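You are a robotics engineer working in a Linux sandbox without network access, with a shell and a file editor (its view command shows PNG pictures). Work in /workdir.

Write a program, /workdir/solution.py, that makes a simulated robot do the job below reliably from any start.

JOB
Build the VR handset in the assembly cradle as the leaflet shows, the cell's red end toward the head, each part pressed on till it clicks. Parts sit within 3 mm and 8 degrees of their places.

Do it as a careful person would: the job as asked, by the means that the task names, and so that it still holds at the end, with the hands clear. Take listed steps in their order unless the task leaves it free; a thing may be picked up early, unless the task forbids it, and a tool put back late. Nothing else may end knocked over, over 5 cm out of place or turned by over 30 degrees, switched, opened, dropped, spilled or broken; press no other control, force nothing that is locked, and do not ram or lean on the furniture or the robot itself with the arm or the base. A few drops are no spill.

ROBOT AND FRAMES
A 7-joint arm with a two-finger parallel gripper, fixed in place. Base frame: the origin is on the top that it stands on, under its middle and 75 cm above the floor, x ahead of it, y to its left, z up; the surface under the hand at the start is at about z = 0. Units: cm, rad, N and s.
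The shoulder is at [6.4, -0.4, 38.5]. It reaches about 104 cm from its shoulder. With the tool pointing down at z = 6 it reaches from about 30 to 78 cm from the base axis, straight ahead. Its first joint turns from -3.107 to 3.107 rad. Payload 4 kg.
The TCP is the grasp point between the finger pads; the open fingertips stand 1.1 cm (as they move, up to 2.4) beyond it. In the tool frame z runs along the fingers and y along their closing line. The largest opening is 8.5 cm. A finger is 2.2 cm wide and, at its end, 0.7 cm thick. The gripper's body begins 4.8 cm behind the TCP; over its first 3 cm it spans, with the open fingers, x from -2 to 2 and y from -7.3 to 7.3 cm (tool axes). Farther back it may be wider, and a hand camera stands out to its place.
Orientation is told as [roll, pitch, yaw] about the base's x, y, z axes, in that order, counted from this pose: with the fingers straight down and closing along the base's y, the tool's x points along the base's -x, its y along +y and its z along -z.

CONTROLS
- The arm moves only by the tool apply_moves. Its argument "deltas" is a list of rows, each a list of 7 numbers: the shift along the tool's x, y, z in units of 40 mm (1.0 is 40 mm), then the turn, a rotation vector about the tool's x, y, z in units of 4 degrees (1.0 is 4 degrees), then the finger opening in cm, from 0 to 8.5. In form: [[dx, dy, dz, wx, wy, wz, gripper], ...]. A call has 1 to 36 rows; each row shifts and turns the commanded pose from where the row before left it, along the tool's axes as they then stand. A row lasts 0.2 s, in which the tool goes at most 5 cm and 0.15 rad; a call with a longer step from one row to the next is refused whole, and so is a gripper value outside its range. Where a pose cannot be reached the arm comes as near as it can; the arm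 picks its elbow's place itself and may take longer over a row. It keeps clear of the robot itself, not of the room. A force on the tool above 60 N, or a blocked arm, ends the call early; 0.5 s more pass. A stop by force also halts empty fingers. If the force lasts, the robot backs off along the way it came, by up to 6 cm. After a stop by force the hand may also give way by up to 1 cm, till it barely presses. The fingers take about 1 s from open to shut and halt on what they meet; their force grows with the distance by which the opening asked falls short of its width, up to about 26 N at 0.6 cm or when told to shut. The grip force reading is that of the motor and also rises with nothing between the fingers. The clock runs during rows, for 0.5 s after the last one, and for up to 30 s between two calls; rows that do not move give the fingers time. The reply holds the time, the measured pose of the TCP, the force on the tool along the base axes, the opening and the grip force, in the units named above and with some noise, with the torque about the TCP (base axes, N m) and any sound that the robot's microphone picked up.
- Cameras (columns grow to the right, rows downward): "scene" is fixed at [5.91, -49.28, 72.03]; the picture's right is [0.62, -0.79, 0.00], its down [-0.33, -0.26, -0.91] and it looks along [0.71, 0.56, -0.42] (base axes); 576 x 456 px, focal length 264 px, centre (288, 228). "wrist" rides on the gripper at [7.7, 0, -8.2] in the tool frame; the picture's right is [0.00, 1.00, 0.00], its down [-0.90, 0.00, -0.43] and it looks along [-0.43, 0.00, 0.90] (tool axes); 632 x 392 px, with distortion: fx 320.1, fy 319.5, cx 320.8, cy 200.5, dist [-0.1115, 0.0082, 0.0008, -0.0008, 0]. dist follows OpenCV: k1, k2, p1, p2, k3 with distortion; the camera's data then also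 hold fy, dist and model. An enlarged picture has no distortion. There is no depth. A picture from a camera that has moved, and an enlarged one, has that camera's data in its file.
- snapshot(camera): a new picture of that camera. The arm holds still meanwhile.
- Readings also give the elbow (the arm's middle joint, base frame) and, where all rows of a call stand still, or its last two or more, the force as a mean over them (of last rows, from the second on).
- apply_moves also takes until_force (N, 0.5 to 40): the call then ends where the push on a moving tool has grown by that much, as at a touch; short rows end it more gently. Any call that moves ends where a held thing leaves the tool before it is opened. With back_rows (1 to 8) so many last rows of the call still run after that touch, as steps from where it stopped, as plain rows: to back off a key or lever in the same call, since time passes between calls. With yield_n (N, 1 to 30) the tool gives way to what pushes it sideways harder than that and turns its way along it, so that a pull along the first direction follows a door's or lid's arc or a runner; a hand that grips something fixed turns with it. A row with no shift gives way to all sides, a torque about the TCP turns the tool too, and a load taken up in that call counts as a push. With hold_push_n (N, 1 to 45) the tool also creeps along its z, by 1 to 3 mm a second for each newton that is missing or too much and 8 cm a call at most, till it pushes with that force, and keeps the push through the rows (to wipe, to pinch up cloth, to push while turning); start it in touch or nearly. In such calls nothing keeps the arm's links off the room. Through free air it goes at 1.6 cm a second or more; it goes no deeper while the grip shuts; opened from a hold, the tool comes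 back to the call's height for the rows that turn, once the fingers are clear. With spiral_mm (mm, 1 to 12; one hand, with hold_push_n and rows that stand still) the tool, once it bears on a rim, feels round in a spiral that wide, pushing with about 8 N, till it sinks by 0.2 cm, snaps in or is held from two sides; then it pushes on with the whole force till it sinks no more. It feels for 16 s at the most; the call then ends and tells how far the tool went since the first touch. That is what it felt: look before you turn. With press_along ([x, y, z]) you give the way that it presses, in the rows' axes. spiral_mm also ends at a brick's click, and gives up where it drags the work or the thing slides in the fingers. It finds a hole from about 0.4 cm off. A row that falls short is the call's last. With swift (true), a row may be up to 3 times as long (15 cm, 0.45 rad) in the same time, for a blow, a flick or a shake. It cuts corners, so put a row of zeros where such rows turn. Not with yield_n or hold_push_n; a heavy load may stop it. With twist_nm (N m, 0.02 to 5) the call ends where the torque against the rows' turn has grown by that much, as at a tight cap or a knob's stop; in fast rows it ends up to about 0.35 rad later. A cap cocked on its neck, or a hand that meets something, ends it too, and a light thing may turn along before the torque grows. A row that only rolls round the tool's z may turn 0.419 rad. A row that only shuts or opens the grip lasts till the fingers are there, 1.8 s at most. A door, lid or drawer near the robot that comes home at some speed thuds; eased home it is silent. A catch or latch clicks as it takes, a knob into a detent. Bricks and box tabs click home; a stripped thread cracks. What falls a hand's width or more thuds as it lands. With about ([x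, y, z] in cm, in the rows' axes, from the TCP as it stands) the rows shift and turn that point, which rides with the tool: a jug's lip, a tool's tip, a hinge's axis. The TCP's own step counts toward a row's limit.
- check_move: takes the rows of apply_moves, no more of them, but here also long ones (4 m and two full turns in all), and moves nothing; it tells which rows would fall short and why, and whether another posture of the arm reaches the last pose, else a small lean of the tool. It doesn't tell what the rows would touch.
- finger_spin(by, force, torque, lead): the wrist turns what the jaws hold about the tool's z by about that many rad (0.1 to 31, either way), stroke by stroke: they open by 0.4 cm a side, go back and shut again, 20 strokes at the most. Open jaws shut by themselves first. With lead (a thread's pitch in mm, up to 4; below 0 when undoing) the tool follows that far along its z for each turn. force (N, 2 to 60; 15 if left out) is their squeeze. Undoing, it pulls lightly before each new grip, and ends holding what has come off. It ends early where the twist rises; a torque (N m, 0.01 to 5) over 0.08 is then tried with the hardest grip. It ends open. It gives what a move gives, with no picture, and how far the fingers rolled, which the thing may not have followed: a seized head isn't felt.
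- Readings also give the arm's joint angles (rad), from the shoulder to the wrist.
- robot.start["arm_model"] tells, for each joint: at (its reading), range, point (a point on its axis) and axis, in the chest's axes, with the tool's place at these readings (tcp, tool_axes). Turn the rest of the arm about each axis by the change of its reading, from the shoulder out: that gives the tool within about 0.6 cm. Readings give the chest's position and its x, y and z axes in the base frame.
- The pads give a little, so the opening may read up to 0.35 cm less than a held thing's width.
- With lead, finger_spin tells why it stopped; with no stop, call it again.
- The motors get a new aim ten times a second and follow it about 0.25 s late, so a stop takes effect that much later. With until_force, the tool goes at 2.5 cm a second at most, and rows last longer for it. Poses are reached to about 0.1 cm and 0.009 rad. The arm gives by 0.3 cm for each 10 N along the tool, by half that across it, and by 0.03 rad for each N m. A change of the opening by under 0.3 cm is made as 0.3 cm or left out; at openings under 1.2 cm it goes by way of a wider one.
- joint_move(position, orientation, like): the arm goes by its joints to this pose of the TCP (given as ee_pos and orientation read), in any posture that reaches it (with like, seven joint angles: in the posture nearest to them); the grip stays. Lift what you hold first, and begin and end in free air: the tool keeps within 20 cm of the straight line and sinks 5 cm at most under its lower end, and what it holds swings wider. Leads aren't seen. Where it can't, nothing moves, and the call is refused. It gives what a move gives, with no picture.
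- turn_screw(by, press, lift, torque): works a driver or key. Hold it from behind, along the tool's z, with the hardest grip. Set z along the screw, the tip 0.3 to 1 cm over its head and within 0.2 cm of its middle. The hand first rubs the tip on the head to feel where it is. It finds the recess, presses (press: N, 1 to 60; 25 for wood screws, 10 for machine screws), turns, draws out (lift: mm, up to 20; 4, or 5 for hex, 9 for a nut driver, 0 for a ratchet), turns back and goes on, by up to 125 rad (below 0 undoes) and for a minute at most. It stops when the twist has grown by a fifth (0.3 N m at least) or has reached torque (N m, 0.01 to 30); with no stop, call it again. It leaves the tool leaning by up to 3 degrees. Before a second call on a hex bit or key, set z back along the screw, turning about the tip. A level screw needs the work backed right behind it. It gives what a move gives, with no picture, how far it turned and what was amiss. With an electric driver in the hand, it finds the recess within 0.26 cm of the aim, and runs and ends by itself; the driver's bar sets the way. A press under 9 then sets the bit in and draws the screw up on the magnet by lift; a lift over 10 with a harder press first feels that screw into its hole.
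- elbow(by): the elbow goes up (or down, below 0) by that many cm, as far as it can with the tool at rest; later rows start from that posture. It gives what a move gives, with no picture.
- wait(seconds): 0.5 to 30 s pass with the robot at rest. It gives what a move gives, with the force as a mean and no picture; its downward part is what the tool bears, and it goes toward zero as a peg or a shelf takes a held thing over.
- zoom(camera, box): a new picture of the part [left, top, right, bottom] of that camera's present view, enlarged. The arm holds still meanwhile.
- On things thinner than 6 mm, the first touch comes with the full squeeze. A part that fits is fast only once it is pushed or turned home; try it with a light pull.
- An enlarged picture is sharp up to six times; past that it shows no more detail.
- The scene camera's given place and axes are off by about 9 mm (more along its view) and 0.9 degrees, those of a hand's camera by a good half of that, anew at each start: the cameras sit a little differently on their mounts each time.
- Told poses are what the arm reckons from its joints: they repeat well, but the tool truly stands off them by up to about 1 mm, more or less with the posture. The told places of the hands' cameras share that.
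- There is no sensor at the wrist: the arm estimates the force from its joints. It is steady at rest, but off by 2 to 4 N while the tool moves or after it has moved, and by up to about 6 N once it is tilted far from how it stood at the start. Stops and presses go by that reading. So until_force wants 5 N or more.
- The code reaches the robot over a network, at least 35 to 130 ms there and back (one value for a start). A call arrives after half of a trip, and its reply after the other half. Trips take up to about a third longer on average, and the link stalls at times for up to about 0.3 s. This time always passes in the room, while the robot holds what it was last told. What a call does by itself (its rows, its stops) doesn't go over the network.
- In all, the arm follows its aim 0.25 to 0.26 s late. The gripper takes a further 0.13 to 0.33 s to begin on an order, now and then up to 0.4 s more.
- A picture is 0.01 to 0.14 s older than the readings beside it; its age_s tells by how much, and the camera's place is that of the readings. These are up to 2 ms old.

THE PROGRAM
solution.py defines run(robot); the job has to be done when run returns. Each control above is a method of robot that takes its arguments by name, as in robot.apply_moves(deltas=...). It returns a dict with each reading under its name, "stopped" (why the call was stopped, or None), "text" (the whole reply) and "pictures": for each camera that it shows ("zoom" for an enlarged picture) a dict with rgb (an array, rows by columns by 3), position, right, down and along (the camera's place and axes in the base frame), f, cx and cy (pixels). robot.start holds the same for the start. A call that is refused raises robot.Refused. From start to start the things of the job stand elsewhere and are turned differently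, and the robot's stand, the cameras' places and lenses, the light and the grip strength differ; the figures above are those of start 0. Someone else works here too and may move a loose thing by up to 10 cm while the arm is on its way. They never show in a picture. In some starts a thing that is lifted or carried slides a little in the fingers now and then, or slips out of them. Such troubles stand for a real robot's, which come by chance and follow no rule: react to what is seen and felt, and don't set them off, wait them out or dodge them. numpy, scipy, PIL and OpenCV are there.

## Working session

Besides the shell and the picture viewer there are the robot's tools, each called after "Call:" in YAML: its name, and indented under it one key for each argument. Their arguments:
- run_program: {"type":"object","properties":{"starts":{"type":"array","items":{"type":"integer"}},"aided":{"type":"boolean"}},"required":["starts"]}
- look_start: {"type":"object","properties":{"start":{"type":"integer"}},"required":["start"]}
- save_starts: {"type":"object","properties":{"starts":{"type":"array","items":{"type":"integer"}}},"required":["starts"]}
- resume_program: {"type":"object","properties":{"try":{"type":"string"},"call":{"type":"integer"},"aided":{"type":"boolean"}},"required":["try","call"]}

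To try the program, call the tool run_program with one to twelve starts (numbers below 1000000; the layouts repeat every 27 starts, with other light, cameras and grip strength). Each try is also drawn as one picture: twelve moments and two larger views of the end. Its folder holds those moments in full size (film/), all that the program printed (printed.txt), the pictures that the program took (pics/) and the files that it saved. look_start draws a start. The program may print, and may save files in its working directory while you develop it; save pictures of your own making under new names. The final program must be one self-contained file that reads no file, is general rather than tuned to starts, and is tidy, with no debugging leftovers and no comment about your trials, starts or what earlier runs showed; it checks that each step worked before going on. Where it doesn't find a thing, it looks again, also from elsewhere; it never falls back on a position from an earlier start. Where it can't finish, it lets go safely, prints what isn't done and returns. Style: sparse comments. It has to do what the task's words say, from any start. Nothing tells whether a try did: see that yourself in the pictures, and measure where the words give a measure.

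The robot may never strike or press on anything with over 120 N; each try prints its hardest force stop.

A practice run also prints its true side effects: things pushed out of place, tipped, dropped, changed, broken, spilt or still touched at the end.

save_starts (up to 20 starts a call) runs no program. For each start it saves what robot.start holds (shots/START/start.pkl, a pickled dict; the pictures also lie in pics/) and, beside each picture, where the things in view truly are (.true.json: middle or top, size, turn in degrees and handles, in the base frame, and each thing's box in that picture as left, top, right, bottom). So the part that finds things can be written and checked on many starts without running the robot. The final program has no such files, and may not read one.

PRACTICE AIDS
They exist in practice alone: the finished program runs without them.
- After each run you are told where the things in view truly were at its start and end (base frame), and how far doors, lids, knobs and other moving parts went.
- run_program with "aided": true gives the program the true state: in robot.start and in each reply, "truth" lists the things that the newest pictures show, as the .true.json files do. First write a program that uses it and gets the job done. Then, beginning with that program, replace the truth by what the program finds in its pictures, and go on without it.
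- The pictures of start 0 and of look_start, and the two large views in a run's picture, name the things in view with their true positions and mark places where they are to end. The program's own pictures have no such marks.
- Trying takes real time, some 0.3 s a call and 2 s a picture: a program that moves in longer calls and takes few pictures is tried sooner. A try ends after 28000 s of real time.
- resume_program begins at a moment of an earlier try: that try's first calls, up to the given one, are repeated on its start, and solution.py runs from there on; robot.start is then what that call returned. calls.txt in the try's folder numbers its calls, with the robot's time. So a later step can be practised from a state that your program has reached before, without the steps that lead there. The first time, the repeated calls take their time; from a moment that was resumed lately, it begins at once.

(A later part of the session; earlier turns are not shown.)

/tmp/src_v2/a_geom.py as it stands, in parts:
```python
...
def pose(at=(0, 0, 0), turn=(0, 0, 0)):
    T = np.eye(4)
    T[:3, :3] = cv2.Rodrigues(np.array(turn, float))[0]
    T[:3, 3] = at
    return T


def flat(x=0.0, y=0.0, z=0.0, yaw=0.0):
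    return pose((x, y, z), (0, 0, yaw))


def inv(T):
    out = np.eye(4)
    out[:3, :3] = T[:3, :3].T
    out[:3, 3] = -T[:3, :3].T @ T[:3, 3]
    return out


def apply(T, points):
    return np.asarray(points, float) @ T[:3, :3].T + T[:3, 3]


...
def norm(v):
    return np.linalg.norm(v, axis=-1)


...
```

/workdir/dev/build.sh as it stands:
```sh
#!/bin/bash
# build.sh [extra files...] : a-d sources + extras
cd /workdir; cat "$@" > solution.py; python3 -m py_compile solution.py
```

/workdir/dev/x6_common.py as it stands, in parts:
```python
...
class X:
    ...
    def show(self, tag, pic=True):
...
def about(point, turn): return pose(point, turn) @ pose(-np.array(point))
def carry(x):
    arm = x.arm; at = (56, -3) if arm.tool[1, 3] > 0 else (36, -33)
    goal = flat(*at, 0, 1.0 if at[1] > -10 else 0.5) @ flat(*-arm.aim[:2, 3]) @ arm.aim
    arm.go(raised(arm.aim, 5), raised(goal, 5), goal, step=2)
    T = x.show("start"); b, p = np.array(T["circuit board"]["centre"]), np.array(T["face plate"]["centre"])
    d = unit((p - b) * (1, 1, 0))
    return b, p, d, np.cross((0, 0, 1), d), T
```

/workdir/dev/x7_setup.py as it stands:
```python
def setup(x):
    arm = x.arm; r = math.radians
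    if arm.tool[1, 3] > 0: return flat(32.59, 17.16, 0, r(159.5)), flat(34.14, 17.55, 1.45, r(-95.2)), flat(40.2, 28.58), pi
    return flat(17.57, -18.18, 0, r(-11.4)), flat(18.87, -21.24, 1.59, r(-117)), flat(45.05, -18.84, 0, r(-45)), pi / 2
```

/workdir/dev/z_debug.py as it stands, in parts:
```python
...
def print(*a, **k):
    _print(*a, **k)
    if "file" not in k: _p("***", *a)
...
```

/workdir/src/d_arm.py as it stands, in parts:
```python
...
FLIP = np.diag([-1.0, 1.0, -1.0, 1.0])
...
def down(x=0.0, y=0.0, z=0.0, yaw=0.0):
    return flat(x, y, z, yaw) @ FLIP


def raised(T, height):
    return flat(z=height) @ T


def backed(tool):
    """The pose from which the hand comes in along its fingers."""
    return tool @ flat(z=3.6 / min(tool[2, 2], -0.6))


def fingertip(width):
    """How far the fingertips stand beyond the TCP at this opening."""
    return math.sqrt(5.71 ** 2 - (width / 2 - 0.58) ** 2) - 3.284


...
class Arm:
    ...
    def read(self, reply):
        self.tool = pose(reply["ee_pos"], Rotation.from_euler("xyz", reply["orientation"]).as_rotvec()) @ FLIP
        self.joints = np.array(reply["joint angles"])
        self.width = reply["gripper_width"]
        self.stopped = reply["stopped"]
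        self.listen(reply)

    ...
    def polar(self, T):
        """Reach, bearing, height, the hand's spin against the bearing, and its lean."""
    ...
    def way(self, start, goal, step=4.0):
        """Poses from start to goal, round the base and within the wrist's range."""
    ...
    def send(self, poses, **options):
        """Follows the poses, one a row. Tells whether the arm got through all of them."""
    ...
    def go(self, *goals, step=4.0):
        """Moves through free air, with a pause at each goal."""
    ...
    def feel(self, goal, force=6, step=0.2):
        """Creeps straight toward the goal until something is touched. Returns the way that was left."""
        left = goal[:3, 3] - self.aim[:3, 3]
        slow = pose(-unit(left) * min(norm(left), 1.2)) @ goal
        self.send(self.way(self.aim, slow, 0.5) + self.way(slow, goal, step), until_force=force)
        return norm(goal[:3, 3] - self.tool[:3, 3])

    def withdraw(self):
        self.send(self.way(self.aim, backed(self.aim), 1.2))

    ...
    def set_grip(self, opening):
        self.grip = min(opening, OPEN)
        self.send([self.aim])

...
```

Call:
resume_program:
  try: "041_start79"
  call: 73
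  aided: true

```text
start 79: the program ran to its end; ended at 182 s after 44 calls; force stops 1, the hardest at 62 N; side effects: none; picture: runs/042_start79/film.png
truly, at the start (base frame, cm): lower shell middle [59.9, 26.6, 1.0], turned 104.0 degrees; circuit board middle [34.0, 17.5, 2.1], turned -95.0 degrees; stick module middle [41.8, 22.5, 1.2], turned 97.0 degrees; face plate middle [32.5, 17.1, 0.9], turned 159.0 degrees; thumb cap middle [52.1, 18.2, 0.8], turned -3.0 degrees; battery cell middle [30.0, 4.2, 0.7], turned 112.0 degrees; battery cover middle [47.1, 6.3, 0.8], turned 45.0 degrees
truly, at the end (base frame, cm): lower shell middle [59.9, 26.6, 1.0], turned 104.0 degrees; circuit board middle [39.6, 22.4, 2.6], turned 18.0 degrees; stick module middle [44.2, 16.6, 1.2], turned 90.0 degrees; square key middle [40.8, 25.5, 1.6], turned -3.0 degrees; face plate middle [40.7, 21.3, 1.2], turned -92.0 degrees; thumb cap middle [52.1, 18.2, 0.8], turned -3.0 degrees; battery cell middle [30.0, 4.2, 0.7], turned 112.0 degrees; battery cover middle [47.1, 6.3, 0.8], turned 45.0 degrees; leaflet middle [45.3, 45.5, 14.2], turned 2.0 degrees; parts rest middle [16.5, 21.5, 0.8], turned 0.0 degrees; blue binder middle [81.5, 28.5, 9.2], turned 0.0 degrees
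down z4.45 F [0.5, 0.5, 0.9] M [-0.27, 0.07, 0.23] w 3.99 circ [39.1, 22.0, 2.6] y16.0 t12 face [40.1, 20.9, 1.2] y-92.0 t8
push 0 z4.41 F [0.4, 0.0, 6.7] M [-0.28, 0.14, 0.22] w 3.99 circ [39.1, 22.1, 2.6] y17.0 t12 face [40.2, 20.9, 1.2] y-92.0 t7
push 1 z4.35 F [-0.5, -0.6, 14.4] M [-0.31, 0.22, 0.22] w 4.03 circ [39.1, 22.1, 2.6] y17.0 t11 face [40.2, 21.0, 1.2] y-92.0 t7
push 2 z4.29 F [-1.3, -0.5, 21.4] M [-0.32, 0.22, 0.22] w 4.12 circ [39.2, 22.1, 2.6] y17.0 t11 face [40.3, 21.0, 1.2] y-92.0 t7
push 3 z4.28 F [-1.9, -1.3, 28.3] M [-0.31, 0.26, 0.21] w 4.2 circ [39.3, 22.1, 2.6] y17.0 t11 face [40.4, 21.0, 1.2] y-92.0 t7
push 4 z4.23 F [-1.6, -2.0, 37.7] M [-0.37, 0.24, 0.21] w 4.24 circ [39.3, 22.2, 2.5] y18.0 t11 face [40.4, 21.1, 1.1] y-92.0 t7
push 5 z4.19 F [-2.2, -2.9, 44.4] M [-0.42, 0.25, 0.22] w 4.33 circ [39.4, 22.3, 2.5] y18.0 t11 face [40.5, 21.1, 1.1] y-92.0 t6
push 6 z4.16 F [-2.5, -3.5, 51.9] M [-0.38, 0.33, 0.2] w 4.37 circ [39.5, 22.4, 2.5] y18.0 t10 face [40.6, 21.2, 1.1] y-92.0 t6
push 7 z4.34 F [-0.6, -0.5, 9.1] M [-0.56, 0.1, 0.14] w 3.89 circ [39.6, 22.4, 2.6] y17.0 t12 face [40.7, 21.3, 1.2] y-92.0 t6
None
end z11.30 F [0.3, 0.3, -0.9] M [0.03, 0.11, -0.12] w 3.84 circ [39.6, 22.4, 2.6] y18.0 t12 face [40.7, 21.3, 1.2] y-92.0 t7
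```

View /workdir/runs/042_start79/m.png

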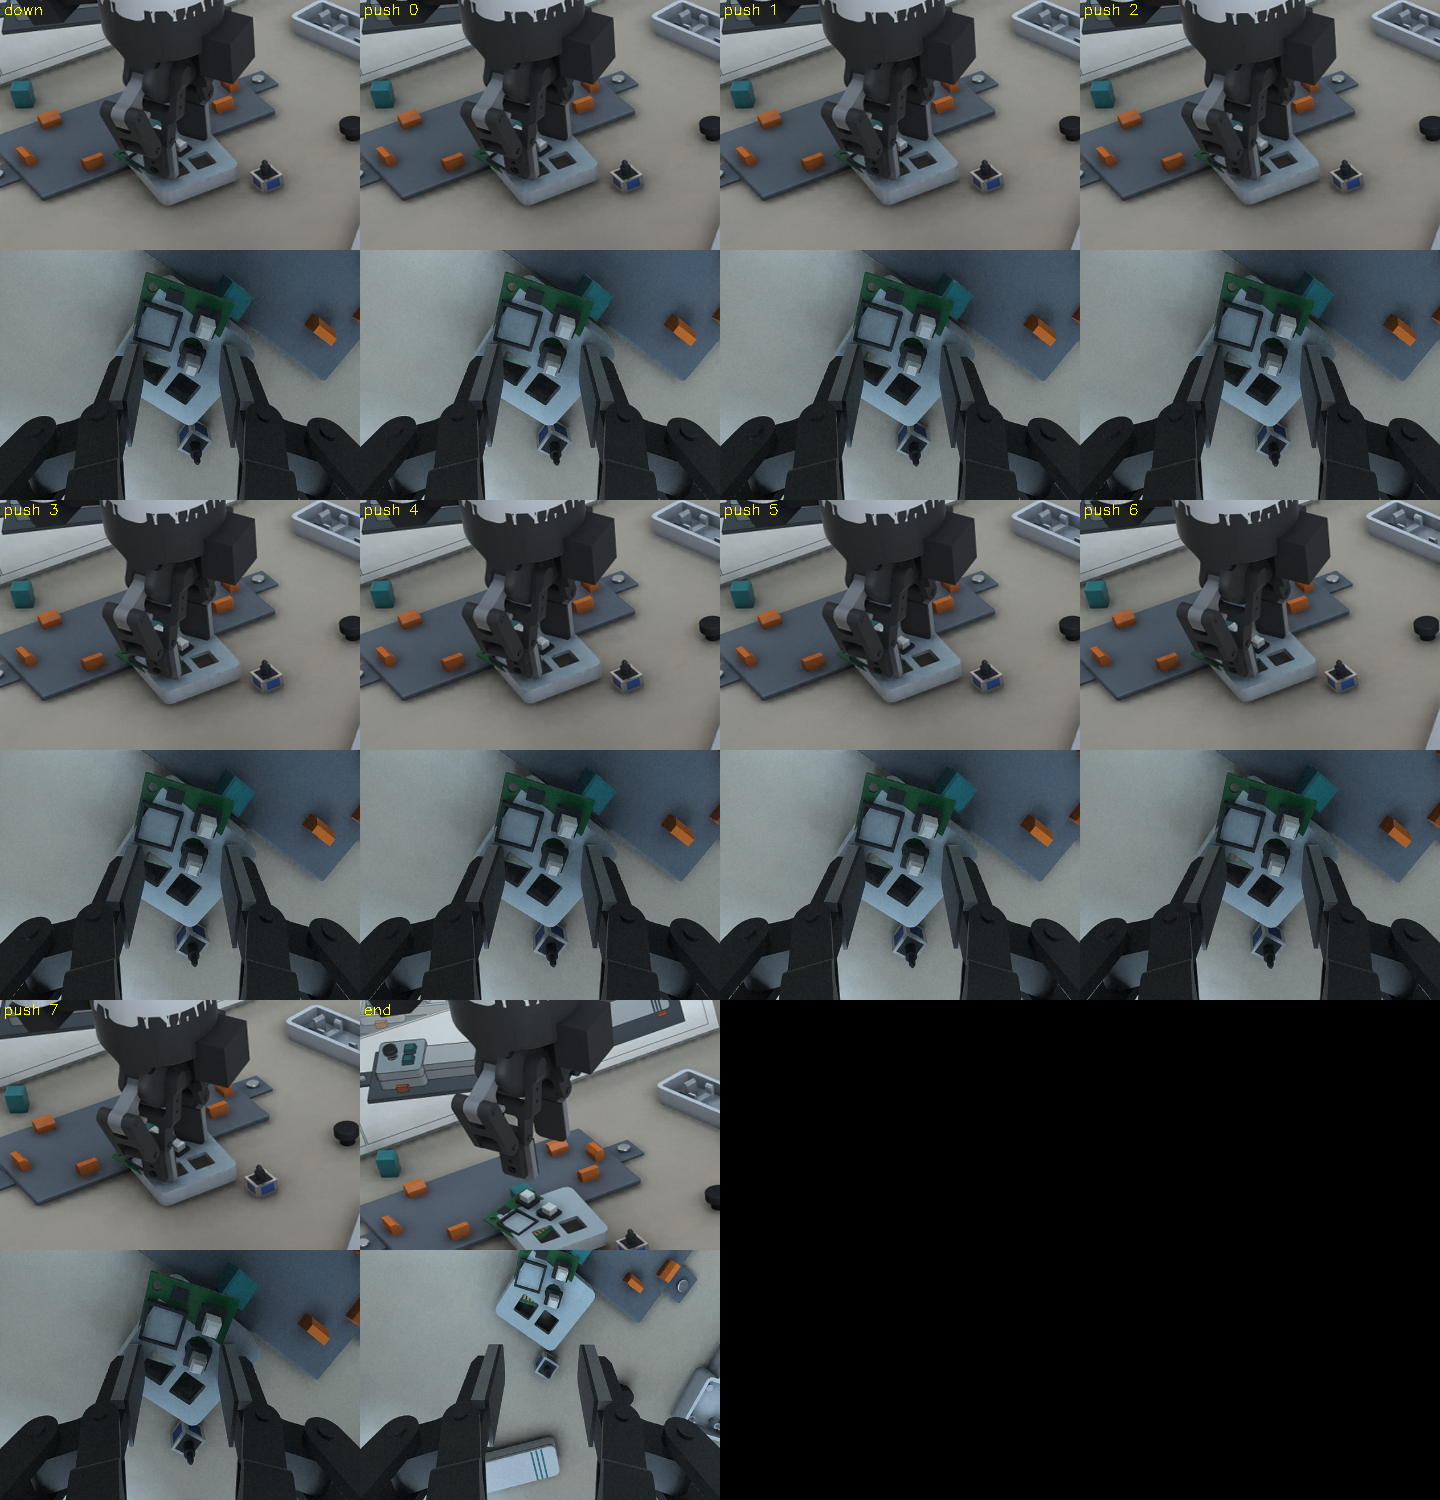

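```bash
cd /workdir
cat > dev/x10.py <<'E'
def run(robot):
    x = X(robot); arm = x.arm
    plate, board, cradle, yaw = setup(x)
    board = arm.tool @ FLIP @ pose((0.9, 0, -3.23), (-0.16, 0, -3.14)); print(board)
    arm.set_grip(4); arm.withdraw()
    g = min((board @ down(1.1, 0, 0.65 + fingertip(0.7), a) for a in (pi / 2, -pi / 2)), key=arm.strain); print(arm.polar(g))
    arm.grip = 2.2; arm.go(backed(g)); arm.feel(g); arm.set_grip(0); print(arm.width)
    held = inv(arm.tool) @ plate
    if EDGE: tool, way = cradle @ flat(1, -4.9 - 2.9, 0.05, pi) @ inv(held), cradle[:3, 1]
    else: tool, way = cradle @ flat(5.64 - 2.9 - 0.4, 0, 0.62, yaw) @ inv(held), cradle[:3, 0]
    arm.go(raised(arm.aim, 4), raised(tool, 3.5), step=4); arm.feel(tool); x.show("set")
    for k in range(7):
        ok = arm.send(arm.way(arm.aim, pose(way * 0.7) @ arm.aim, 0.2)); x.show(f"pull {k}")
        if not ok: print(arm.stopped); break
EDGE = False
E
dev/build.sh src/[a-e]*.py dev/x6_common.py dev/x7_setup.py dev/x10.py
```

```text
(no output)
```

Call:
resume_program:
  try: "030_start68"
  call: 47
  aided: true

```text
start 68: the program ran to its end; ended at 117 s after 23 calls; force stops 0; side effects: hc board is still touched; picture: runs/043_start68/film.png
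truly, at the start (base frame, cm): lower shell middle [48.9, -46.3, 1.0], turned 155.0 degrees; circuit board middle [18.8, -21.2, 2.1], turned -117.0 degrees; stick module middle [37.1, -20.7, 1.2], turned 135.0 degrees; face plate middle [17.6, -18.2, 0.9], turned -11.0 degrees; battery cell middle [36.0, -12.2, 1.0], turned 158.0 degrees; battery cover middle [57.9, -33.9, 0.8], turned 126.0 degrees; leaflet middle [64.9, -18.0, 14.2], turned -51.0 degrees; parts rest middle [23.3, -7.1, 0.8], turned -45.0 degrees
truly, at the end (base frame, cm): lower shell middle [48.9, -46.3, 1.0], turned 155.0 degrees; circuit board middle [50.1, -21.0, 3.1], turned -63.0 degrees; face plate middle [46.7, -19.8, 2.5], turned 43.0 degrees; battery cell middle [36.0, -12.2, 1.0], turned 158.0 degrees; battery cover middle [57.9, -33.9, 0.8], turned 126.0 degrees; leaflet middle [64.9, -18.0, 14.2], turned -51.0 degrees; parts rest middle [23.3, -7.1, 0.8], turned -45.0 degrees; blue binder middle [74.2, -48.1, 9.2], turned -45.0 degrees; green binder middle [77.4, -51.2, 9.2], turned -45.0 degrees; orange binder middle [80.5, -54.3, 9.2], turned -45.0 degrees; slotted sorter middle [82.0, -55.9, 2.5], turned -45.0 degrees
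[[ -0.46   0.89  -0.01  18.82]
 [ -0.89  -0.45   0.06 -21.21]
 [  0.05   0.04   1.     1.62]
 [  0.     0.     0.     1.  ]]
[25.2  -1.06  4.73 -2.55 -0.02 -0.06]
0.72
set z5.37 F [0.2, 0.5, 0.3] M [0.11, -0.09, 0.02] w 0.68 circ [49.9, -21.1, 2.9] y-60.0 t4 face [46.6, -20.4, 1.6] y44.0 t3
pull 0 z5.26 F [-5.1, 5.1, 0.7] M [0.18, -0.13, 0.0] w 0.72 circ [50.2, -21.3, 2.8] y-59.0 t3 face [46.8, -20.6, 1.8] y44.0 t6
pull 1 z5.39 F [-0.5, 0.2, -0.5] M [0.07, -0.22, -0.19] w 0.0 circ [50.3, -21.2, 2.9] y-64.0 t29 face [46.9, -20.0, 2.8] y43.0 t37
pull 2 z5.39 F [0.6, 1.3, -0.2] M [-0.09, 0.0, -0.15] w 0.0 circ [50.1, -21.0, 3.1] y-63.0 t25 face [46.7, -19.8, 2.5] y43.0 t28
None
```

```bash
cd /workdir && dev/build.sh src/[a-e]*.py dev/x6_common.py dev/x7.py
```

```text
(no output)
```

Call:
resume_program:
  try: "030_start68"
  call: 47
  aided: true

```text
start 68: the program ran to its end; ended at 135 s after 46 calls; force stops 0; side effects: hc board is still touched; picture: runs/044_start68/film.png
truly, at the start (base frame, cm): lower shell middle [48.9, -46.3, 1.0], turned 155.0 degrees; circuit board middle [18.8, -21.2, 2.1], turned -117.0 degrees; stick module middle [37.1, -20.7, 1.2], turned 135.0 degrees; face plate middle [17.6, -18.2, 0.9], turned -11.0 degrees; battery cell middle [36.0, -12.2, 1.0], turned 158.0 degrees; battery cover middle [57.9, -33.9, 0.8], turned 126.0 degrees; leaflet middle [64.9, -18.0, 14.2], turned -51.0 degrees; parts rest middle [23.3, -7.1, 0.8], turned -45.0 degrees
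truly, at the end (base frame, cm): lower shell middle [48.9, -46.3, 1.0], turned 155.0 degrees; circuit board middle [50.3, -21.8, 2.5], turned -58.0 degrees; face plate middle [46.7, -20.9, 2.3], turned 44.0 degrees; thumb cap middle [32.5, -6.5, 0.8], turned 153.0 degrees; battery cell middle [36.0, -12.2, 1.0], turned 158.0 degrees; battery cover middle [57.9, -33.9, 0.8], turned 126.0 degrees; leaflet middle [64.9, -18.0, 14.2], turned -51.0 degrees; parts rest middle [23.3, -7.1, 0.8], turned -45.0 degrees; blue binder middle [74.2, -48.1, 9.2], turned -45.0 degrees; green binder middle [77.4, -51.2, 9.2], turned -45.0 degrees; orange binder middle [80.5, -54.3, 9.2], turned -45.0 degrees
[25.27 -1.07  4.79 -0.97  0.07 -0.  ] [49.56 -0.46  5.41 -0.59  0.06  0.02]
set z5.43 F [0.0, 0.6, -0.6] M [0.09, -0.08, 0.06] w 2.68 circ [49.9, -21.1, 2.9] y-61.0 t3 face [46.6, -20.4, 1.7] y42.0 t3
[[6.41 2.55 2.21]
 [5.87 0.62 2.21]]
down z5.02 F [1.8, 2.0, 1.5] M [0.05, 0.13, -0.02] w 0.0 circ [49.9, -21.1, 2.9] y-60.0 t6 face [46.6, -20.4, 1.5] y43.0 t0
push 0 4.67 z5.04 F [1.2, 0.7, 1.6] M [0.01, -0.06, 0.01] w 0.0 circ [50.1, -21.3, 2.7] y-57.0 t3 face [46.7, -20.7, 1.9] y45.0 t8
push 1 4.91 z4.93 F [-1.3, 4.3, 3.0] M [0.25, 0.04, -0.04] w 0.0 circ [50.3, -21.4, 2.5] y-57.0 t9 face [46.7, -20.8, 2.0] y46.0 t12
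push 2 5.01 z4.94 F [-8.1, 9.7, 6.6] M [0.37, 0.18, -0.08] w 0.0 circ [50.3, -21.5, 2.5] y-57.0 t11 face [46.7, -20.9, 2.1] y45.0 t14
push 3 5.17 z4.96 F [-13.1, 14.5, 10.5] M [0.54, 0.46, -0.14] w 0.0 circ [50.3, -21.7, 2.5] y-59.0 t13 face [46.8, -20.9, 2.2] y44.0 t16
push 4 5.35 z4.94 F [-19.3, 19.4, 13.6] M [0.66, 0.53, -0.15] w 0.0 circ [50.3, -21.7, 2.6] y-58.0 t14 face [46.8, -21.0, 2.3] y44.0 t17
push 5 5.46 z4.98 F [-19.3, 19.5, 14.2] M [0.6, 0.51, -0.09] w 0.0 circ [50.4, -21.8, 2.6] y-58.0 t16 face [46.8, -21.0, 2.4] y44.0 t19
push 6 5.57 z4.98 F [-18.3, 20.1, 13.5] M [0.76, 0.44, -0.12] w 0.0 circ [50.4, -21.8, 2.6] y-58.0 t17 face [46.8, -21.0, 2.5] y44.0 t20
push 7 5.54 z4.96 F [-2.1, 0.7, 1.8] M [0.42, 0.09, -0.06] w 0.0 circ [50.3, -21.8, 2.5] y-58.0 t14 face [46.7, -20.9, 2.3] y44.0 t19
None
```

```bash
cd /workdir && cat > dev/x11.py <<'E'
def run(robot):
    x = X(robot); arm = x.arm
    plate, board, cradle, yaw = setup(x)
    board = arm.tool @ FLIP @ pose((0.9, 0, -3.23), (-0.16, 0, -3.14))
    arm.set_grip(4); arm.withdraw()
    a, b = apply(board, (1.1, 1, 1.32)), apply(plate, (-0.6, 0.9, 1.8))
    d = a - b; w = norm(d) - 0.72
    frame = flat(*(a + b) / 2, math.atan2(d[1], d[0]) - pi / 2) @ pose(turn=(math.asin(d[2] / norm(d)), 0, 0))
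    g = min((frame @ down(0, 0, fingertip(w), h) for h in (0, pi)), key=arm.strain); print(arm.polar(g), w)
    arm.grip = w; arm.go(raised(g, 3)); arm.feel(raised(g, -0.5)); x.show("down")
    for k in range(6):
        ok = arm.send(arm.way(arm.aim, raised(arm.aim, -0.4), 0.2)); x.show(f"push {k}")
        if not ok: print(arm.stopped); break
    for k in range(3):
        arm.set_grip(arm.grip + 1); x.show(f"open {k}")
    arm.withdraw(); arm.withdraw(); x.show("end")
E
dev/build.sh src/[a-e]*.py dev/x6_common.py dev/x7_setup.py dev/x11.py
```

```text
(no output)
```

Call:
resume_program:
  try: "030_start68"
  call: 47
  aided: true

```text
start 68: the program crashed; ended at 99 s after 4 calls; force stops 0; side effects: none; picture: runs/045_start68/film.png
truly, at the start (base frame, cm): lower shell middle [48.9, -46.3, 1.0], turned 155.0 degrees; circuit board middle [18.8, -21.2, 2.1], turned -117.0 degrees; stick module middle [37.1, -20.7, 1.2], turned 135.0 degrees; face plate middle [17.6, -18.2, 0.9], turned -11.0 degrees; battery cell middle [36.0, -12.2, 1.0], turned 158.0 degrees; battery cover middle [57.9, -33.9, 0.8], turned 126.0 degrees; leaflet middle [64.9, -18.0, 14.2], turned -51.0 degrees; parts rest middle [23.3, -7.1, 0.8], turned -45.0 degrees
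truly, at the end (base frame, cm): lower shell middle [48.9, -46.3, 1.0], turned 155.0 degrees; circuit board middle [18.8, -21.1, 2.1], turned -116.0 degrees; stick module middle [37.1, -20.7, 1.2], turned 135.0 degrees; face plate middle [17.5, -18.1, 0.9], turned -11.0 degrees; battery cell middle [36.0, -12.2, 1.0], turned 158.0 degrees; battery cover middle [57.9, -33.9, 0.8], turned 126.0 degrees; parts rest middle [23.3, -7.1, 0.8], turned -45.0 degrees
[22.89 -1.02  4.43  1.38 -0.04 -0.21] 5.162379551020082
Traceback (most recent call last):
  File "solution.py", line 902, in run
    arm.grip = w; arm.go(raised(g, 3)); arm.feel(raised(g, -0.5)); x.show("down")
                  ~~~~~~^^^^^^^^^^^^^^
  File "solution.py", line 591, in go
    raise Setback("the arm fell short of a pose")
<run_path>.Setback: the arm fell short of a pose
```

```bash
cd /workdir && python3 - <<'E'
s=open('dev/x11.py').read()
s=s.replace("    arm.set_grip(4); arm.withdraw()\n","    t0 = arm.tool; carry(x); board, plate = (arm.tool @ inv(t0) @ T for T in (board, plate))\n    arm.set_grip(4); arm.withdraw()\n",1)
open('dev/x11.py','w').write(s)
E
dev/build.sh src/[a-e]*.py dev/x6_common.py dev/x7_setup.py dev/x11.py
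```

```text
(no output)
```

Call:
resume_program:
  try: "030_start68"
  call: 47
  aided: true

```text
start 68: the program ran to its end; ended at 136 s after 53 calls; force stops 0; side effects: none; picture: runs/046_start68/film.png
truly, at the start (base frame, cm): lower shell middle [48.9, -46.3, 1.0], turned 155.0 degrees; circuit board middle [18.8, -21.2, 2.1], turned -117.0 degrees; stick module middle [37.1, -20.7, 1.2], turned 135.0 degrees; face plate middle [17.6, -18.2, 0.9], turned -11.0 degrees; battery cell middle [36.0, -12.2, 1.0], turned 158.0 degrees; battery cover middle [57.9, -33.9, 0.8], turned 126.0 degrees; leaflet middle [64.9, -18.0, 14.2], turned -51.0 degrees; parts rest middle [23.3, -7.1, 0.8], turned -45.0 degrees
truly, at the end (base frame, cm): lower shell middle [48.9, -46.3, 1.0], turned 155.0 degrees; circuit board middle [35.6, -31.1, 2.2], turned -83.0 degrees; stick module middle [37.1, -20.7, 1.2], turned 135.0 degrees; face plate middle [32.9, -29.0, 0.9], turned 15.0 degrees; battery cell middle [36.0, -12.2, 1.0], turned 158.0 degrees; battery cover middle [57.9, -33.9, 0.8], turned 126.0 degrees; parts rest middle [23.3, -7.1, 0.8], turned -45.0 degrees; leaflet middle [64.9, -18.0, 14.2], turned -51.0 degrees; blue binder middle [74.2, -48.1, 9.2], turned -45.0 degrees
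start z4.82 F [1.3, 1.0, -2.3] M [-0.07, -0.02, 0.05] w 2.68 circ [36.1, -31.8, 2.3] y-89.0 t3 face [33.5, -29.6, 1.1] y15.0 t3
[41.96 -0.82  4.46 -1.46  0.02 -0.21] 5.162379551020072
down z4.44 F [0.6, 1.6, 2.4] M [0.02, 0.05, -0.04] w 5.2 circ [36.1, -31.7, 2.2] y-87.0 t5 face [33.5, -29.7, 0.9] y16.0 t0
push 0 z4.29 F [-2.1, 2.8, 7.0] M [0.1, 0.03, 0.05] w 5.27 circ [36.2, -31.8, 2.1] y-86.0 t3 face [33.6, -29.7, 0.9] y17.0 t0
push 1 z4.36 F [-2.9, 3.9, 15.5] M [-0.01, -0.19, 0.07] w 5.36 circ [36.3, -31.8, 2.3] y-85.0 t6 face [33.7, -29.8, 0.9] y17.0 t1
push 2 z4.25 F [-5.5, 5.4, 24.1] M [0.04, -0.24, 0.13] w 5.53 circ [36.4, -32.0, 2.2] y-85.0 t4 face [33.8, -29.9, 1.0] y16.0 t2
push 3 z3.77 F [5.1, 0.5, 15.8] M [-0.31, -0.24, 0.06] w 5.69 circ [36.8, -32.2, 2.0] y-85.0 t8 face [34.0, -30.1, 1.4] y17.0 t14
push 4 z3.47 F [5.1, -3.3, 18.6] M [-0.3, -0.13, -0.01] w 5.76 circ [36.7, -32.5, 1.8] y-86.0 t17 face [33.9, -30.2, 1.8] y17.0 t22
push 5 z3.44 F [0.6, -0.4, 32.9] M [-0.38, -0.01, -0.09] w 5.8 circ [36.7, -32.4, 1.8] y-85.0 t18 face [33.9, -30.1, 1.8] y17.0 t23
open 0 z3.87 F [-0.8, 1.1, 2.3] M [0.01, -0.18, 0.01] w 6.28 circ [36.2, -31.8, 2.2] y-84.0 t5 face [33.5, -29.7, 0.9] y15.0 t0
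open 1 z3.82 F [-0.4, 1.1, 1.9] M [0.03, -0.11, 0.01] w 7.27 circ [36.0, -31.5, 2.2] y-83.0 t5 face [33.3, -29.5, 0.9] y16.0 t0
open 2 z3.87 F [0.1, 0.7, 2.2] M [0.12, 0.02, -0.01] w 8.21 circ [35.8, -31.3, 2.2] y-83.0 t5 face [33.0, -29.2, 0.9] y16.0 t0
end z9.19 F [0.3, 0.6, 0.0] M [0.11, 0.04, 0.03] w 8.15 circ [35.6, -31.1, 2.2] y-83.0 t3 face [32.9, -29.0, 0.9] y15.0 t0
```

```bash
cd /workdir && sed -n 59,124p runs/030_start68/trace.txt | grep -v "seat_fits\|look at" | cut -c1-170
```

```text
  80 MOVE circuit board strip cost 1.3 open 4.2 blockers [] held [ 0.9  -0.   -3.23 -0.16  0.   -3.14]
  84 pick at [25.21 -1.08  8.35 -0.96  0.07 -0.01] j [-1.32  0.72 -0.2   2.5  -0.69 -0.09 -0.18]
  84 aim_grasp #21 circuit board 0.91 [ 18.86 -21.21   1.58] y-116.9 t3.7 d [-0.02 -0.03 -0.01 -0.25 -0.1   0.06]
  88 pick feel left 0.05 z4.71 F[1.1, 1.0, -0.2] w4.16 g0.0 
  89 set_grip z4.77 F[1.5, 1.1, 1.5] w2.68 g34.2    
  96 strip at [43.41 -0.55  7.75  1.06 -0.02  0.07] j [-0.62  0.85 -0.14  1.83  0.25  0.55  0.83]
  99 strip feel left 0.05 z4.80 F[0.1, 1.3, 2.9] w2.68 g33.6 
  102 strip feel left 0.02 z4.78 F[1.5, 0.3, -0.4] w2.72 g33.8 
  104 set_grip z8.35 F[0.6, 1.6, -1.3] w2.72 g34.1    
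  107 let_go at [38.36 -0.88  6.    0.1  -0.01  0.1 ] j [-0.8   0.84  0.11  1.98 -0.17  0.43  0.25]
  110 lower feel left 0.76 z3.74 F[0.0, -0.3, -1.0] w2.72 g33.8 
  112 set_grip z3.75 F[0.1, -0.4, -0.6] w3.92 g0.1    
  116 sight face plate ['0.73 [ 25.14 -27.87]', '0.73 [ 25.14 -27.87]', '0.73 [ 25.14 -27.87]']
  119 recognise #23 face plate 0.86 [ 25.16 -27.87   0.02] y52.6 t0.0
  119 recognise #23 face plate 0.86 [ 25.16 -27.87   0.02] y52.6 t0.0
  119 recognise #23 face plate 0.29 [ 25.26 -28.     0.7 ] y56.1 t0.0
  119 recognise #23 face plate 0.17 [ 25.25 -28.09   1.4 ] y46.3 t0.0
  119 recognise #23 face plate 0.15 [ 25.19 -28.27   2.1 ] y45.6 t0.0
  119 recognise #23 face plate 0.33 [ 25.05 -27.82   1.81] y53.7 t180.0
  119 recognise #23 face plate 0.41 [ 25.2  -27.87   2.5 ] y-37.5 t180.0
  119 recognise #23 face plate 0.42 [ 25.21 -27.79   3.2 ] y-127.5 t180.0
  119 recognise #23 face plate 0.33 [ 25.32 -27.78   3.9 ] y-127.7 t180.0
  122 triangulate #24 face plate 0.89 [ 25.16 -27.9    0.1 ] y52.5 t0.2
  126 sight circuit board ['0.47 [ 28.29 -27.6 ]']
  129 recognise #26 circuit board 0.36 [ 28.42 -27.75   0.  ] y-47.0 t0.0
  129 recognise #26 circuit board 0.36 [ 28.42 -27.75   0.  ] y-47.0 t0.0
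  129 recognise #26 circuit board 0.44 [ 28.43 -27.77   0.71] y-47.9 t0.0
  129 recognise #26 circuit board 0.55 [ 28.56 -27.91   1.41] y-48.0 t0.0
  129 recognise #26 circuit board 0.52 [ 28.59 -27.98   2.09] y-48.1 t0.0
  132 triangulate #27 circuit board 0.89 [ 28.6  -27.91   1.56] y-48.3 t3.2
  132 MOVE circuit board strip cost 0.7 open 4.2 blockers [] held [ 0.9  -0.   -3.23 -0.16  0.   -3.14]
  136 pick at [37.24 -0.9   8.34  0.05  0.04  0.06] j [-0.94  0.76 -0.02  2.05 -0.06  0.4   0.14]
  136 aim_grasp #28 circuit board 0.90 [ 28.57 -27.92   1.56] y-48.1 t3.5 d [-0.01 -0.03  0.   -0.18 -0.51  0.2 ]
  140 pick feel left 0.07 z4.68 F[0.7, 1.1, 0.3] w4.19 g0.1 
  141 set_grip z4.74 F[0.0, 0.2, -0.7] w2.68 g33.9    
  146 strip at [43.32 -0.55  7.63  1.14 -0.04  0.06] j [-0.68  0.86 -0.24  1.84  0.42  0.56  0.74]
  149 strip feel left 0.07 z4.75 F[0.6, 1.4, -0.1] w2.68 g33.9 
  152 strip feel left 0.06 z4.69 F[0.4, 0.1, -1.5] w2.75 g33.8 
  154 set_grip z8.29 F[-0.9, 1.7, -0.8] w2.75 g34.1    
  158 let_go at [38.38 -0.88  6.    0.1  -0.01  0.1 ] j [-0.86  0.84  0.03  1.97 -0.04  0.43  0.13]
  161 lower feel left 0.69 z3.65 F[-0.9, 1.3, 0.2] w2.72 g33.6 
  162 set_grip z3.65 F[-1.0, 1.1, -0.4] w3.96 g0.0    
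  166 sight face plate ['0.95 [ 36.69 -35.12]', '0.95 [ 36.69 -35.12]', '0.95 [ 36.69 -35.12]']
  169 recognise #30 face plate 0.99 [ 36.72 -35.09   0.02] y-160.4 t0.0
  172 sight circuit board ['0.67 [ 29.35 -28.26]']
  174 recognise #32 circuit board 0.81 [ 29.33 -28.25   0.02] y-55.6 t0.0
  174 MOVE lower shell fit cost 1.3 open 5.1 blockers [] held [-0.3   0.   -2.89 -0.    0.   -3.14]
  182 pick at [63.59 -0.82  6.58 -2.75 -0.   -0.  ] j [-0.67  1.15  0.35  1.08 -0.39  0.97 -2.53]
```

```bash
cd /workdir && cat > dev/x6.py <<'E'
def run(robot):
    x = X(robot); arm = x.arm
    b, p, d, axis, T = carry(x); far = p * (1, 1, 0) + 2.9 * d
    home = arm.aim
    tilted = about(far, 0.6 * axis) @ home
    arm.go(raised(home, 1), raised(tilted, 1), step=1); x.show("tilted")
    for k in range(8):
        arm.send(arm.way(arm.aim, raised(arm.aim, -0.6), 0.15), until_force=30); x.show(f"bend {k}")
        if arm.width < 1: break
    arm.send(arm.way(arm.aim, raised(arm.aim, 5), 0.5)); x.show("lifted")
E
dev/build.sh src/[a-e]*.py dev/x6_common.py dev/x6.py
```

```text
(no output)
```

Call:
resume_program:
  try: "030_start68"
  call: 47
  aided: true

```text
start 68: the program ran to its end; ended at 125 s after 41 calls; force stops 0; side effects: none; picture: runs/047_start68/film.png
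truly, at the start (base frame, cm): lower shell middle [48.9, -46.3, 1.0], turned 155.0 degrees; circuit board middle [18.8, -21.2, 2.1], turned -117.0 degrees; stick module middle [37.1, -20.7, 1.2], turned 135.0 degrees; face plate middle [17.6, -18.2, 0.9], turned -11.0 degrees; battery cell middle [36.0, -12.2, 1.0], turned 158.0 degrees; battery cover middle [57.9, -33.9, 0.8], turned 126.0 degrees; leaflet middle [64.9, -18.0, 14.2], turned -51.0 degrees; parts rest middle [23.3, -7.1, 0.8], turned -45.0 degrees
truly, at the end (base frame, cm): lower shell middle [48.9, -46.3, 1.0], turned 155.0 degrees; circuit board middle [35.1, -29.6, 2.2], turned -74.0 degrees; stick module middle [37.1, -20.7, 1.2], turned 135.0 degrees; face plate middle [32.1, -28.0, 0.9], turned 26.0 degrees; battery cell middle [36.0, -12.2, 1.0], turned 158.0 degrees; battery cover middle [57.9, -33.9, 0.8], turned 126.0 degrees; parts rest middle [23.3, -7.1, 0.8], turned -45.0 degrees; leaflet middle [64.9, -18.0, 14.2], turned -51.0 degrees; blue binder middle [74.2, -48.1, 9.2], turned -45.0 degrees
start z4.82 F [1.3, 1.0, -2.3] M [-0.07, -0.02, 0.05] w 2.68 circ [36.1, -31.8, 2.3] y-89.0 t3 face [33.5, -29.6, 1.1] y15.0 t3
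tilted z8.93 F [1.7, 2.3, 1.5] M [-0.04, 0.2, -0.28] w 2.68 circ [34.4, -30.3, 6.4] y-95.0 t37 face [32.7, -29.0, 3.5] y19.0 t31
bend 0 z8.30 F [2.4, 1.6, 1.8] M [0.01, 0.32, -0.19] w 2.68 circ [34.4, -30.3, 5.8] y-95.0 t37 face [32.7, -28.9, 2.9] y18.0 t31
bend 1 z7.78 F [1.4, 2.6, 3.5] M [-0.11, 0.34, -0.27] w 2.68 circ [34.2, -30.3, 5.3] y-94.0 t37 face [32.6, -28.9, 2.4] y18.0 t30
bend 2 z7.13 F [1.6, 2.9, 1.3] M [0.03, 0.19, -0.28] w 2.68 circ [34.2, -30.2, 4.7] y-90.0 t31 face [32.3, -28.5, 2.1] y18.0 t25
bend 3 z6.60 F [1.8, 1.3, 2.4] M [0.1, 0.33, -0.15] w 2.68 circ [34.1, -30.2, 4.3] y-88.0 t27 face [32.1, -28.3, 1.9] y18.0 t21
bend 4 z6.09 F [2.2, 1.8, 5.8] M [-0.01, 0.11, -0.09] w 2.72 circ [34.1, -30.1, 3.9] y-85.0 t25 face [32.0, -28.1, 1.7] y18.0 t19
bend 5 z5.72 F [2.7, 3.0, 9.6] M [-0.13, 0.36, -0.23] w 2.72 circ [34.0, -30.1, 3.6] y-82.0 t24 face [31.7, -28.0, 1.6] y19.0 t19
bend 6 z4.77 F [1.3, 1.8, 0.5] M [-0.05, 0.04, -0.24] w 0.0 circ [35.1, -29.6, 2.2] y-75.0 t4 face [32.1, -28.0, 0.9] y25.0 t1
lifted z9.79 F [-0.9, 2.8, -0.1] M [-0.02, -0.1, -0.16] w 0.0 circ [35.1, -29.6, 2.2] y-74.0 t3 face [32.1, -28.0, 0.9] y26.0 t0
```

```bash
cd /workdir && cat > dev/x12.py <<'E'
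def run(robot):
    x = X(robot); arm = x.arm
    plate, board, cradle, yaw = setup(x)
    arm.set_grip(4); arm.withdraw()
    g = min((plate @ down(1.0, -2.0, 0.4 + fingertip(6), math.radians(32.5) + h) for h in (pi / 2, -pi / 2)), key=arm.strain); print(arm.polar(g))
    arm.grip = 8; arm.go(raised(g, 4)); arm.feel(g); x.show("down")
    for k in range(3):
        arm.set_grip(0); x.show(f"pinch {k}")
        if arm.width < 1: break
        for s in (1, -1):
            arm.send(arm.way(arm.aim, g @ flat(yaw=0.25 * s))); x.show(f"turn {s}")
        arm.send(arm.way(arm.aim, g)); arm.set_grip(arm.width + 0.6)
    arm.set_grip(8); arm.withdraw(); arm.withdraw(); x.show("end")
E
dev/build.sh src/[a-e]*.py dev/x6_common.py dev/x7_setup.py dev/x12.py
```

```text
(no output)
```

Call:
resume_program:
  try: "030_start68"
  call: 47
  aided: true

```text
start 68: the program ran to its end; ended at 141 s after 56 calls; force stops 0; side effects: none; picture: runs/048_start68/film.png
truly, at the start (base frame, cm): lower shell middle [48.9, -46.3, 1.0], turned 155.0 degrees; circuit board middle [18.8, -21.2, 2.1], turned -117.0 degrees; stick module middle [37.1, -20.7, 1.2], turned 135.0 degrees; face plate middle [17.6, -18.2, 0.9], turned -11.0 degrees; battery cell middle [36.0, -12.2, 1.0], turned 158.0 degrees; battery cover middle [57.9, -33.9, 0.8], turned 126.0 degrees; leaflet middle [64.9, -18.0, 14.2], turned -51.0 degrees; parts rest middle [23.3, -7.1, 0.8], turned -45.0 degrees
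truly, at the end (base frame, cm): lower shell middle [48.9, -46.3, 1.0], turned 155.0 degrees; circuit board middle [18.6, -21.1, 2.1], turned -122.0 degrees; stick module middle [37.1, -20.7, 1.2], turned 135.0 degrees; square key middle [30.4, -1.9, 1.0], turned -104.0 degrees; face plate middle [17.5, -18.0, 0.9], turned -17.0 degrees; thumb cap middle [32.5, -6.5, 0.8], turned 153.0 degrees; battery cell middle [36.0, -12.2, 1.0], turned 158.0 degrees; battery cover middle [57.9, -33.9, 0.8], turned 126.0 degrees; parts rest middle [23.3, -7.1, 0.8], turned -45.0 degrees
[23.7  -1.03  2.29 -0.17  0.    0.  ]
down z2.25 F [0.7, 0.4, 0.3] M [0.12, 0.03, -0.05] w 7.99 circ [18.8, -21.1, 2.1] y-116.0 t3 face [17.5, -18.1, 0.9] y-11.0 t0
pinch 0 z2.23 F [1.1, -0.4, 0.1] M [0.21, 0.09, -0.07] w 5.8 circ [18.5, -21.1, 2.1] y-121.0 t3 face [17.5, -18.0, 0.9] y-16.0 t0
turn 1 z2.23 F [0.5, 0.1, -1.1] M [0.19, 0.0, 0.07] w 5.8 circ [18.3, -21.2, 2.1] y-135.0 t3 face [18.1, -17.9, 0.9] y-31.0 t0
turn -1 z2.23 F [0.9, 2.5, -1.6] M [-0.07, 0.01, -0.12] w 5.8 circ [18.7, -21.0, 2.1] y-107.0 t3 face [16.9, -18.2, 0.9] y-2.0 t0
pinch 1 z2.25 F [-0.6, 0.9, -0.7] M [0.04, -0.09, -0.01] w 5.8 circ [18.6, -21.1, 2.1] y-122.0 t3 face [17.5, -18.0, 0.9] y-17.0 t0
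turn 1 z2.26 F [1.0, 1.3, 0.1] M [-0.02, 0.09, -0.02] w 5.8 circ [18.3, -21.2, 2.1] y-136.0 t3 face [18.1, -17.9, 0.9] y-31.0 t0
turn -1 z2.25 F [0.5, 0.5, -0.3] M [0.04, -0.09, 0.03] w 5.76 circ [18.8, -21.0, 2.1] y-108.0 t3 face [17.0, -18.2, 0.9] y-3.0 t0
pinch 2 z2.28 F [-0.5, 0.2, 0.2] M [0.14, -0.12, -0.03] w 5.76 circ [18.6, -21.1, 2.1] y-122.0 t3 face [17.5, -18.0, 0.9] y-17.0 t0
turn 1 z2.27 F [1.1, 0.2, 2.8] M [0.13, 0.17, 0.04] w 5.76 circ [18.4, -21.2, 2.1] y-136.0 t3 face [18.1, -17.9, 0.9] y-31.0 t0
turn -1 z2.26 F [0.0, 0.7, -0.8] M [-0.04, -0.08, -0.02] w 5.76 circ [18.8, -21.0, 2.1] y-108.0 t3 face [17.0, -18.2, 0.9] y-2.0 t0
end z9.37 F [0.7, 0.5, -0.9] M [0.04, 0.06, -0.05] w 8.05 circ [18.6, -21.1, 2.1] y-122.0 t3 face [17.5, -18.0, 0.9] y-17.0 t0
```

```bash
cd /workdir && grep -v "seat_fits\|look at\|recognise\|sight" runs/026_start68/trace.txt | sed -n 1,200p | grep -n "board\|thud\|insert\|SPIRAL\|face plate" | cut -c1-150 | head -60
```

```text
5:  54 triangulate #15 circuit board 0.77 [ 18.86 -21.21   1.53] y-117.2 t3.7
6:  63 triangulate #17 face plate 0.86 [ 17.57 -18.2    0.01] y-11.8 t0.2
24:  126 insert feel left 0.29 z3.65 F[0.5, 1.4, 0.7] w3.6 g33.5 
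29:  130 MOVE circuit board fits=True cost 0.8 open 4.2 blockers [] held [ 0.67  0.   -3.4  -0.31  0.   -3.13]
31:  134 aim_grasp #27 circuit board 0.81 [ 18.84 -21.22   1.52] y-117.2 t3.5 d [ 0.01 -0.01 -0.01 -0.14  0.06  0.  ]
35:  144 in_hand #28 circuit board 0.77 slip [ 0.01 -0.01  0.    0.14 -0.13  0.35]
37:  147 insert feel left 2.21 z6.90 F[-0.1, 0.4, -0.5] w2.68 g33.9 
38:  149 in_hand #29 circuit board 0.77 slip [-0.01  0.01  0.01 -0.07 -0.72  0.06]
40:  152 insert feel left 2.18 z6.89 F[0.6, 0.5, -2.3] w2.68 g34.5 
41:  154 in_hand #30 circuit board 0.59 slip [-0.05  0.02  0.07 -0.32 -7.27  0.23]
43:  157 insert feel left 1.96 z6.77 F[0.6, -0.6, -0.5] w2.68 g33.5 
44:  159 *** circuit board: the circuit board does not enter its seat
49:  177 triangulate #33 circuit board 0.81 [ 31.83 -28.94   1.5 ] y-46.8 t3.4
50:  177 MOVE circuit board fits=True cost 0.1 open 4.2 blockers [] held [ 1.1  -0.   -3.02  0.   -0.   -3.14]
52:  181 aim_grasp #34 circuit board 0.78 [ 31.86 -28.92   1.5 ] y-46.8 t3.5 d [ 0.01  0.04  0.    0.05 -0.12  0.05]
56:  190 in_hand #35 circuit board 0.82 slip [-0.    0.    0.01  0.   -0.45 -0.26]
58:  194 insert feel left 2.09 z6.60 F[1.3, -0.3, -0.9] w2.68 g33.7 
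59:  195 in_hand #36 circuit board 0.71 slip [-0.    0.    0.02 -0.13 -4.64  0.17]
61:  198 insert feel left 2.14 z6.66 F[1.0, 0.7, -0.9] w2.68 g33.8 
62:  200 in_hand #37 circuit board 0.73 slip [ 0.   -0.    0.03 -0.08 -2.8  -0.12]
64:  204 insert feel left 1.90 z6.44 F[1.0, 0.5, 0.8] w2.68 g33.8 
65:  205 *** circuit board: the circuit board does not enter its seat
70:  221 MOVE circuit board fits=True cost 0.1 open 4.2 blockers [] held [ 1.1   0.   -3.02 -0.   -0.   -3.14]
72:  222 aim_grasp #40 circuit board 0.88 [ 32.35 -28.81   0.02] y-45.2 t0.1 d [ 0.03 -0.01  0.    0.   -0.04  0.03]
76:  232 in_hand #41 circuit board 0.81 slip [-0.01  0.   -0.   -0.04  0.32  0.08]
78:  235 insert feel left 1.71 z6.17 F[0.5, 1.2, -1.0] w2.68 g33.6 
79:  253 SPIRAL z4.85 F[3.4, -0.9, 6.5] w2.68 g34.0  'time: 253.2\nee_pos: [42.49, -16.21, 4.85]\norientation: [-0.002, 0.004, 2.356]\nwrist_force: [3
83:  259 *** circuit board: fitted
102:  306 insert feel left 0.38 z4.97 F[0.8, 1.5, 1.8] w1.6 g33.9 
118:  343 insert feel left 0.46 z5.92 F[-0.5, 0.5, 2.6] w1.28 g33.7 
134:  375 insert feel left 0.49 z6.00 F[1.1, 0.9, 1.3] w1.28 g33.6 
142:  390 MOVE face plate fits=True cost 0.8 open 7.3 blockers [] held [-0.42  0.   -2.79 -0.31  0.   -3.13]
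144:  395 aim_grasp #54 face plate 0.00 [ 17.58 -17.95   0.01] y-11.7 t0.2 d [-0.04  0.24  0.    0.    0.    0.05]
145:  395 *** face plate: the face plate is not where it was
148:  430 triangulate #59 face plate 0.97 [ 34.87 -16.12   1.08] y53.7 t20.3
149:  430 MOVE face plate fits=True cost 0.4 open 7.3 blockers [] held [-0.    0.   -2.63 -0.   -0.   -3.14]
151:  436 aim_grasp #60 face plate 0.57 [ 34.89 -16.07   1.06] y53.9 t21.5 d [ 0.04  0.02 -0.03 -0.06 -1.21  0.04]
155:  450 in_hand #61 face plate 0.79 slip [-0.07 -0.    0.19 -0.3  -1.71  0.47]
157:  454 insert feel left 0.44 z4.92 F[1.2, 1.3, 0.5] w5.8 g33.4 
164:  462 *** face plate: fitted
185:  515 insert feel left 0.50 z7.09 F[0.4, 1.4, 1.1] w1.76 g34.0 
```

```bash
cd /workdir && cat > dev/x13.py <<'E'
def run(robot):
    x = X(robot); arm = x.arm
    plate, board, cradle, yaw = setup(x)
    held = inv(arm.tool) @ plate
    P = cradle @ flat(2.5, -4.7 - 2.9, 0, pi); way = cradle[:3, 1]
    tool = P @ inv(held)
    arm.go(raised(arm.aim, 4), raised(tool, 3.5), step=4); arm.feel(tool); arm.set_grip(4); arm.withdraw(); x.show("set")
    at = min((P @ down(1.2, 1.0, 1.8 + fingertip(0), h) for h in (pi / 2, -pi / 2)), key=arm.strain)
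    arm.grip = 0; arm.go(raised(at, 3)); arm.set_grip(0); arm.feel(raised(at, -0.3)); arm.send(arm.way(arm.aim, raised(arm.aim, -0.6), 0.2)); x.show("down")
    for k in range(9):
        ok = arm.send(arm.way(arm.aim, pose(way * 0.7) @ arm.aim, 0.2)); x.show(f"push {k} {apply(inv(P), arm.tool[:3, 3])[1]:.2f}")
        if not ok: print(arm.stopped); break
    arm.withdraw(); arm.withdraw(); arm.set_grip(5); x.show("end")
E
dev/build.sh src/[a-e]*.py dev/x6_common.py dev/x7_setup.py dev/x13.py
```

```text
(no output)
```

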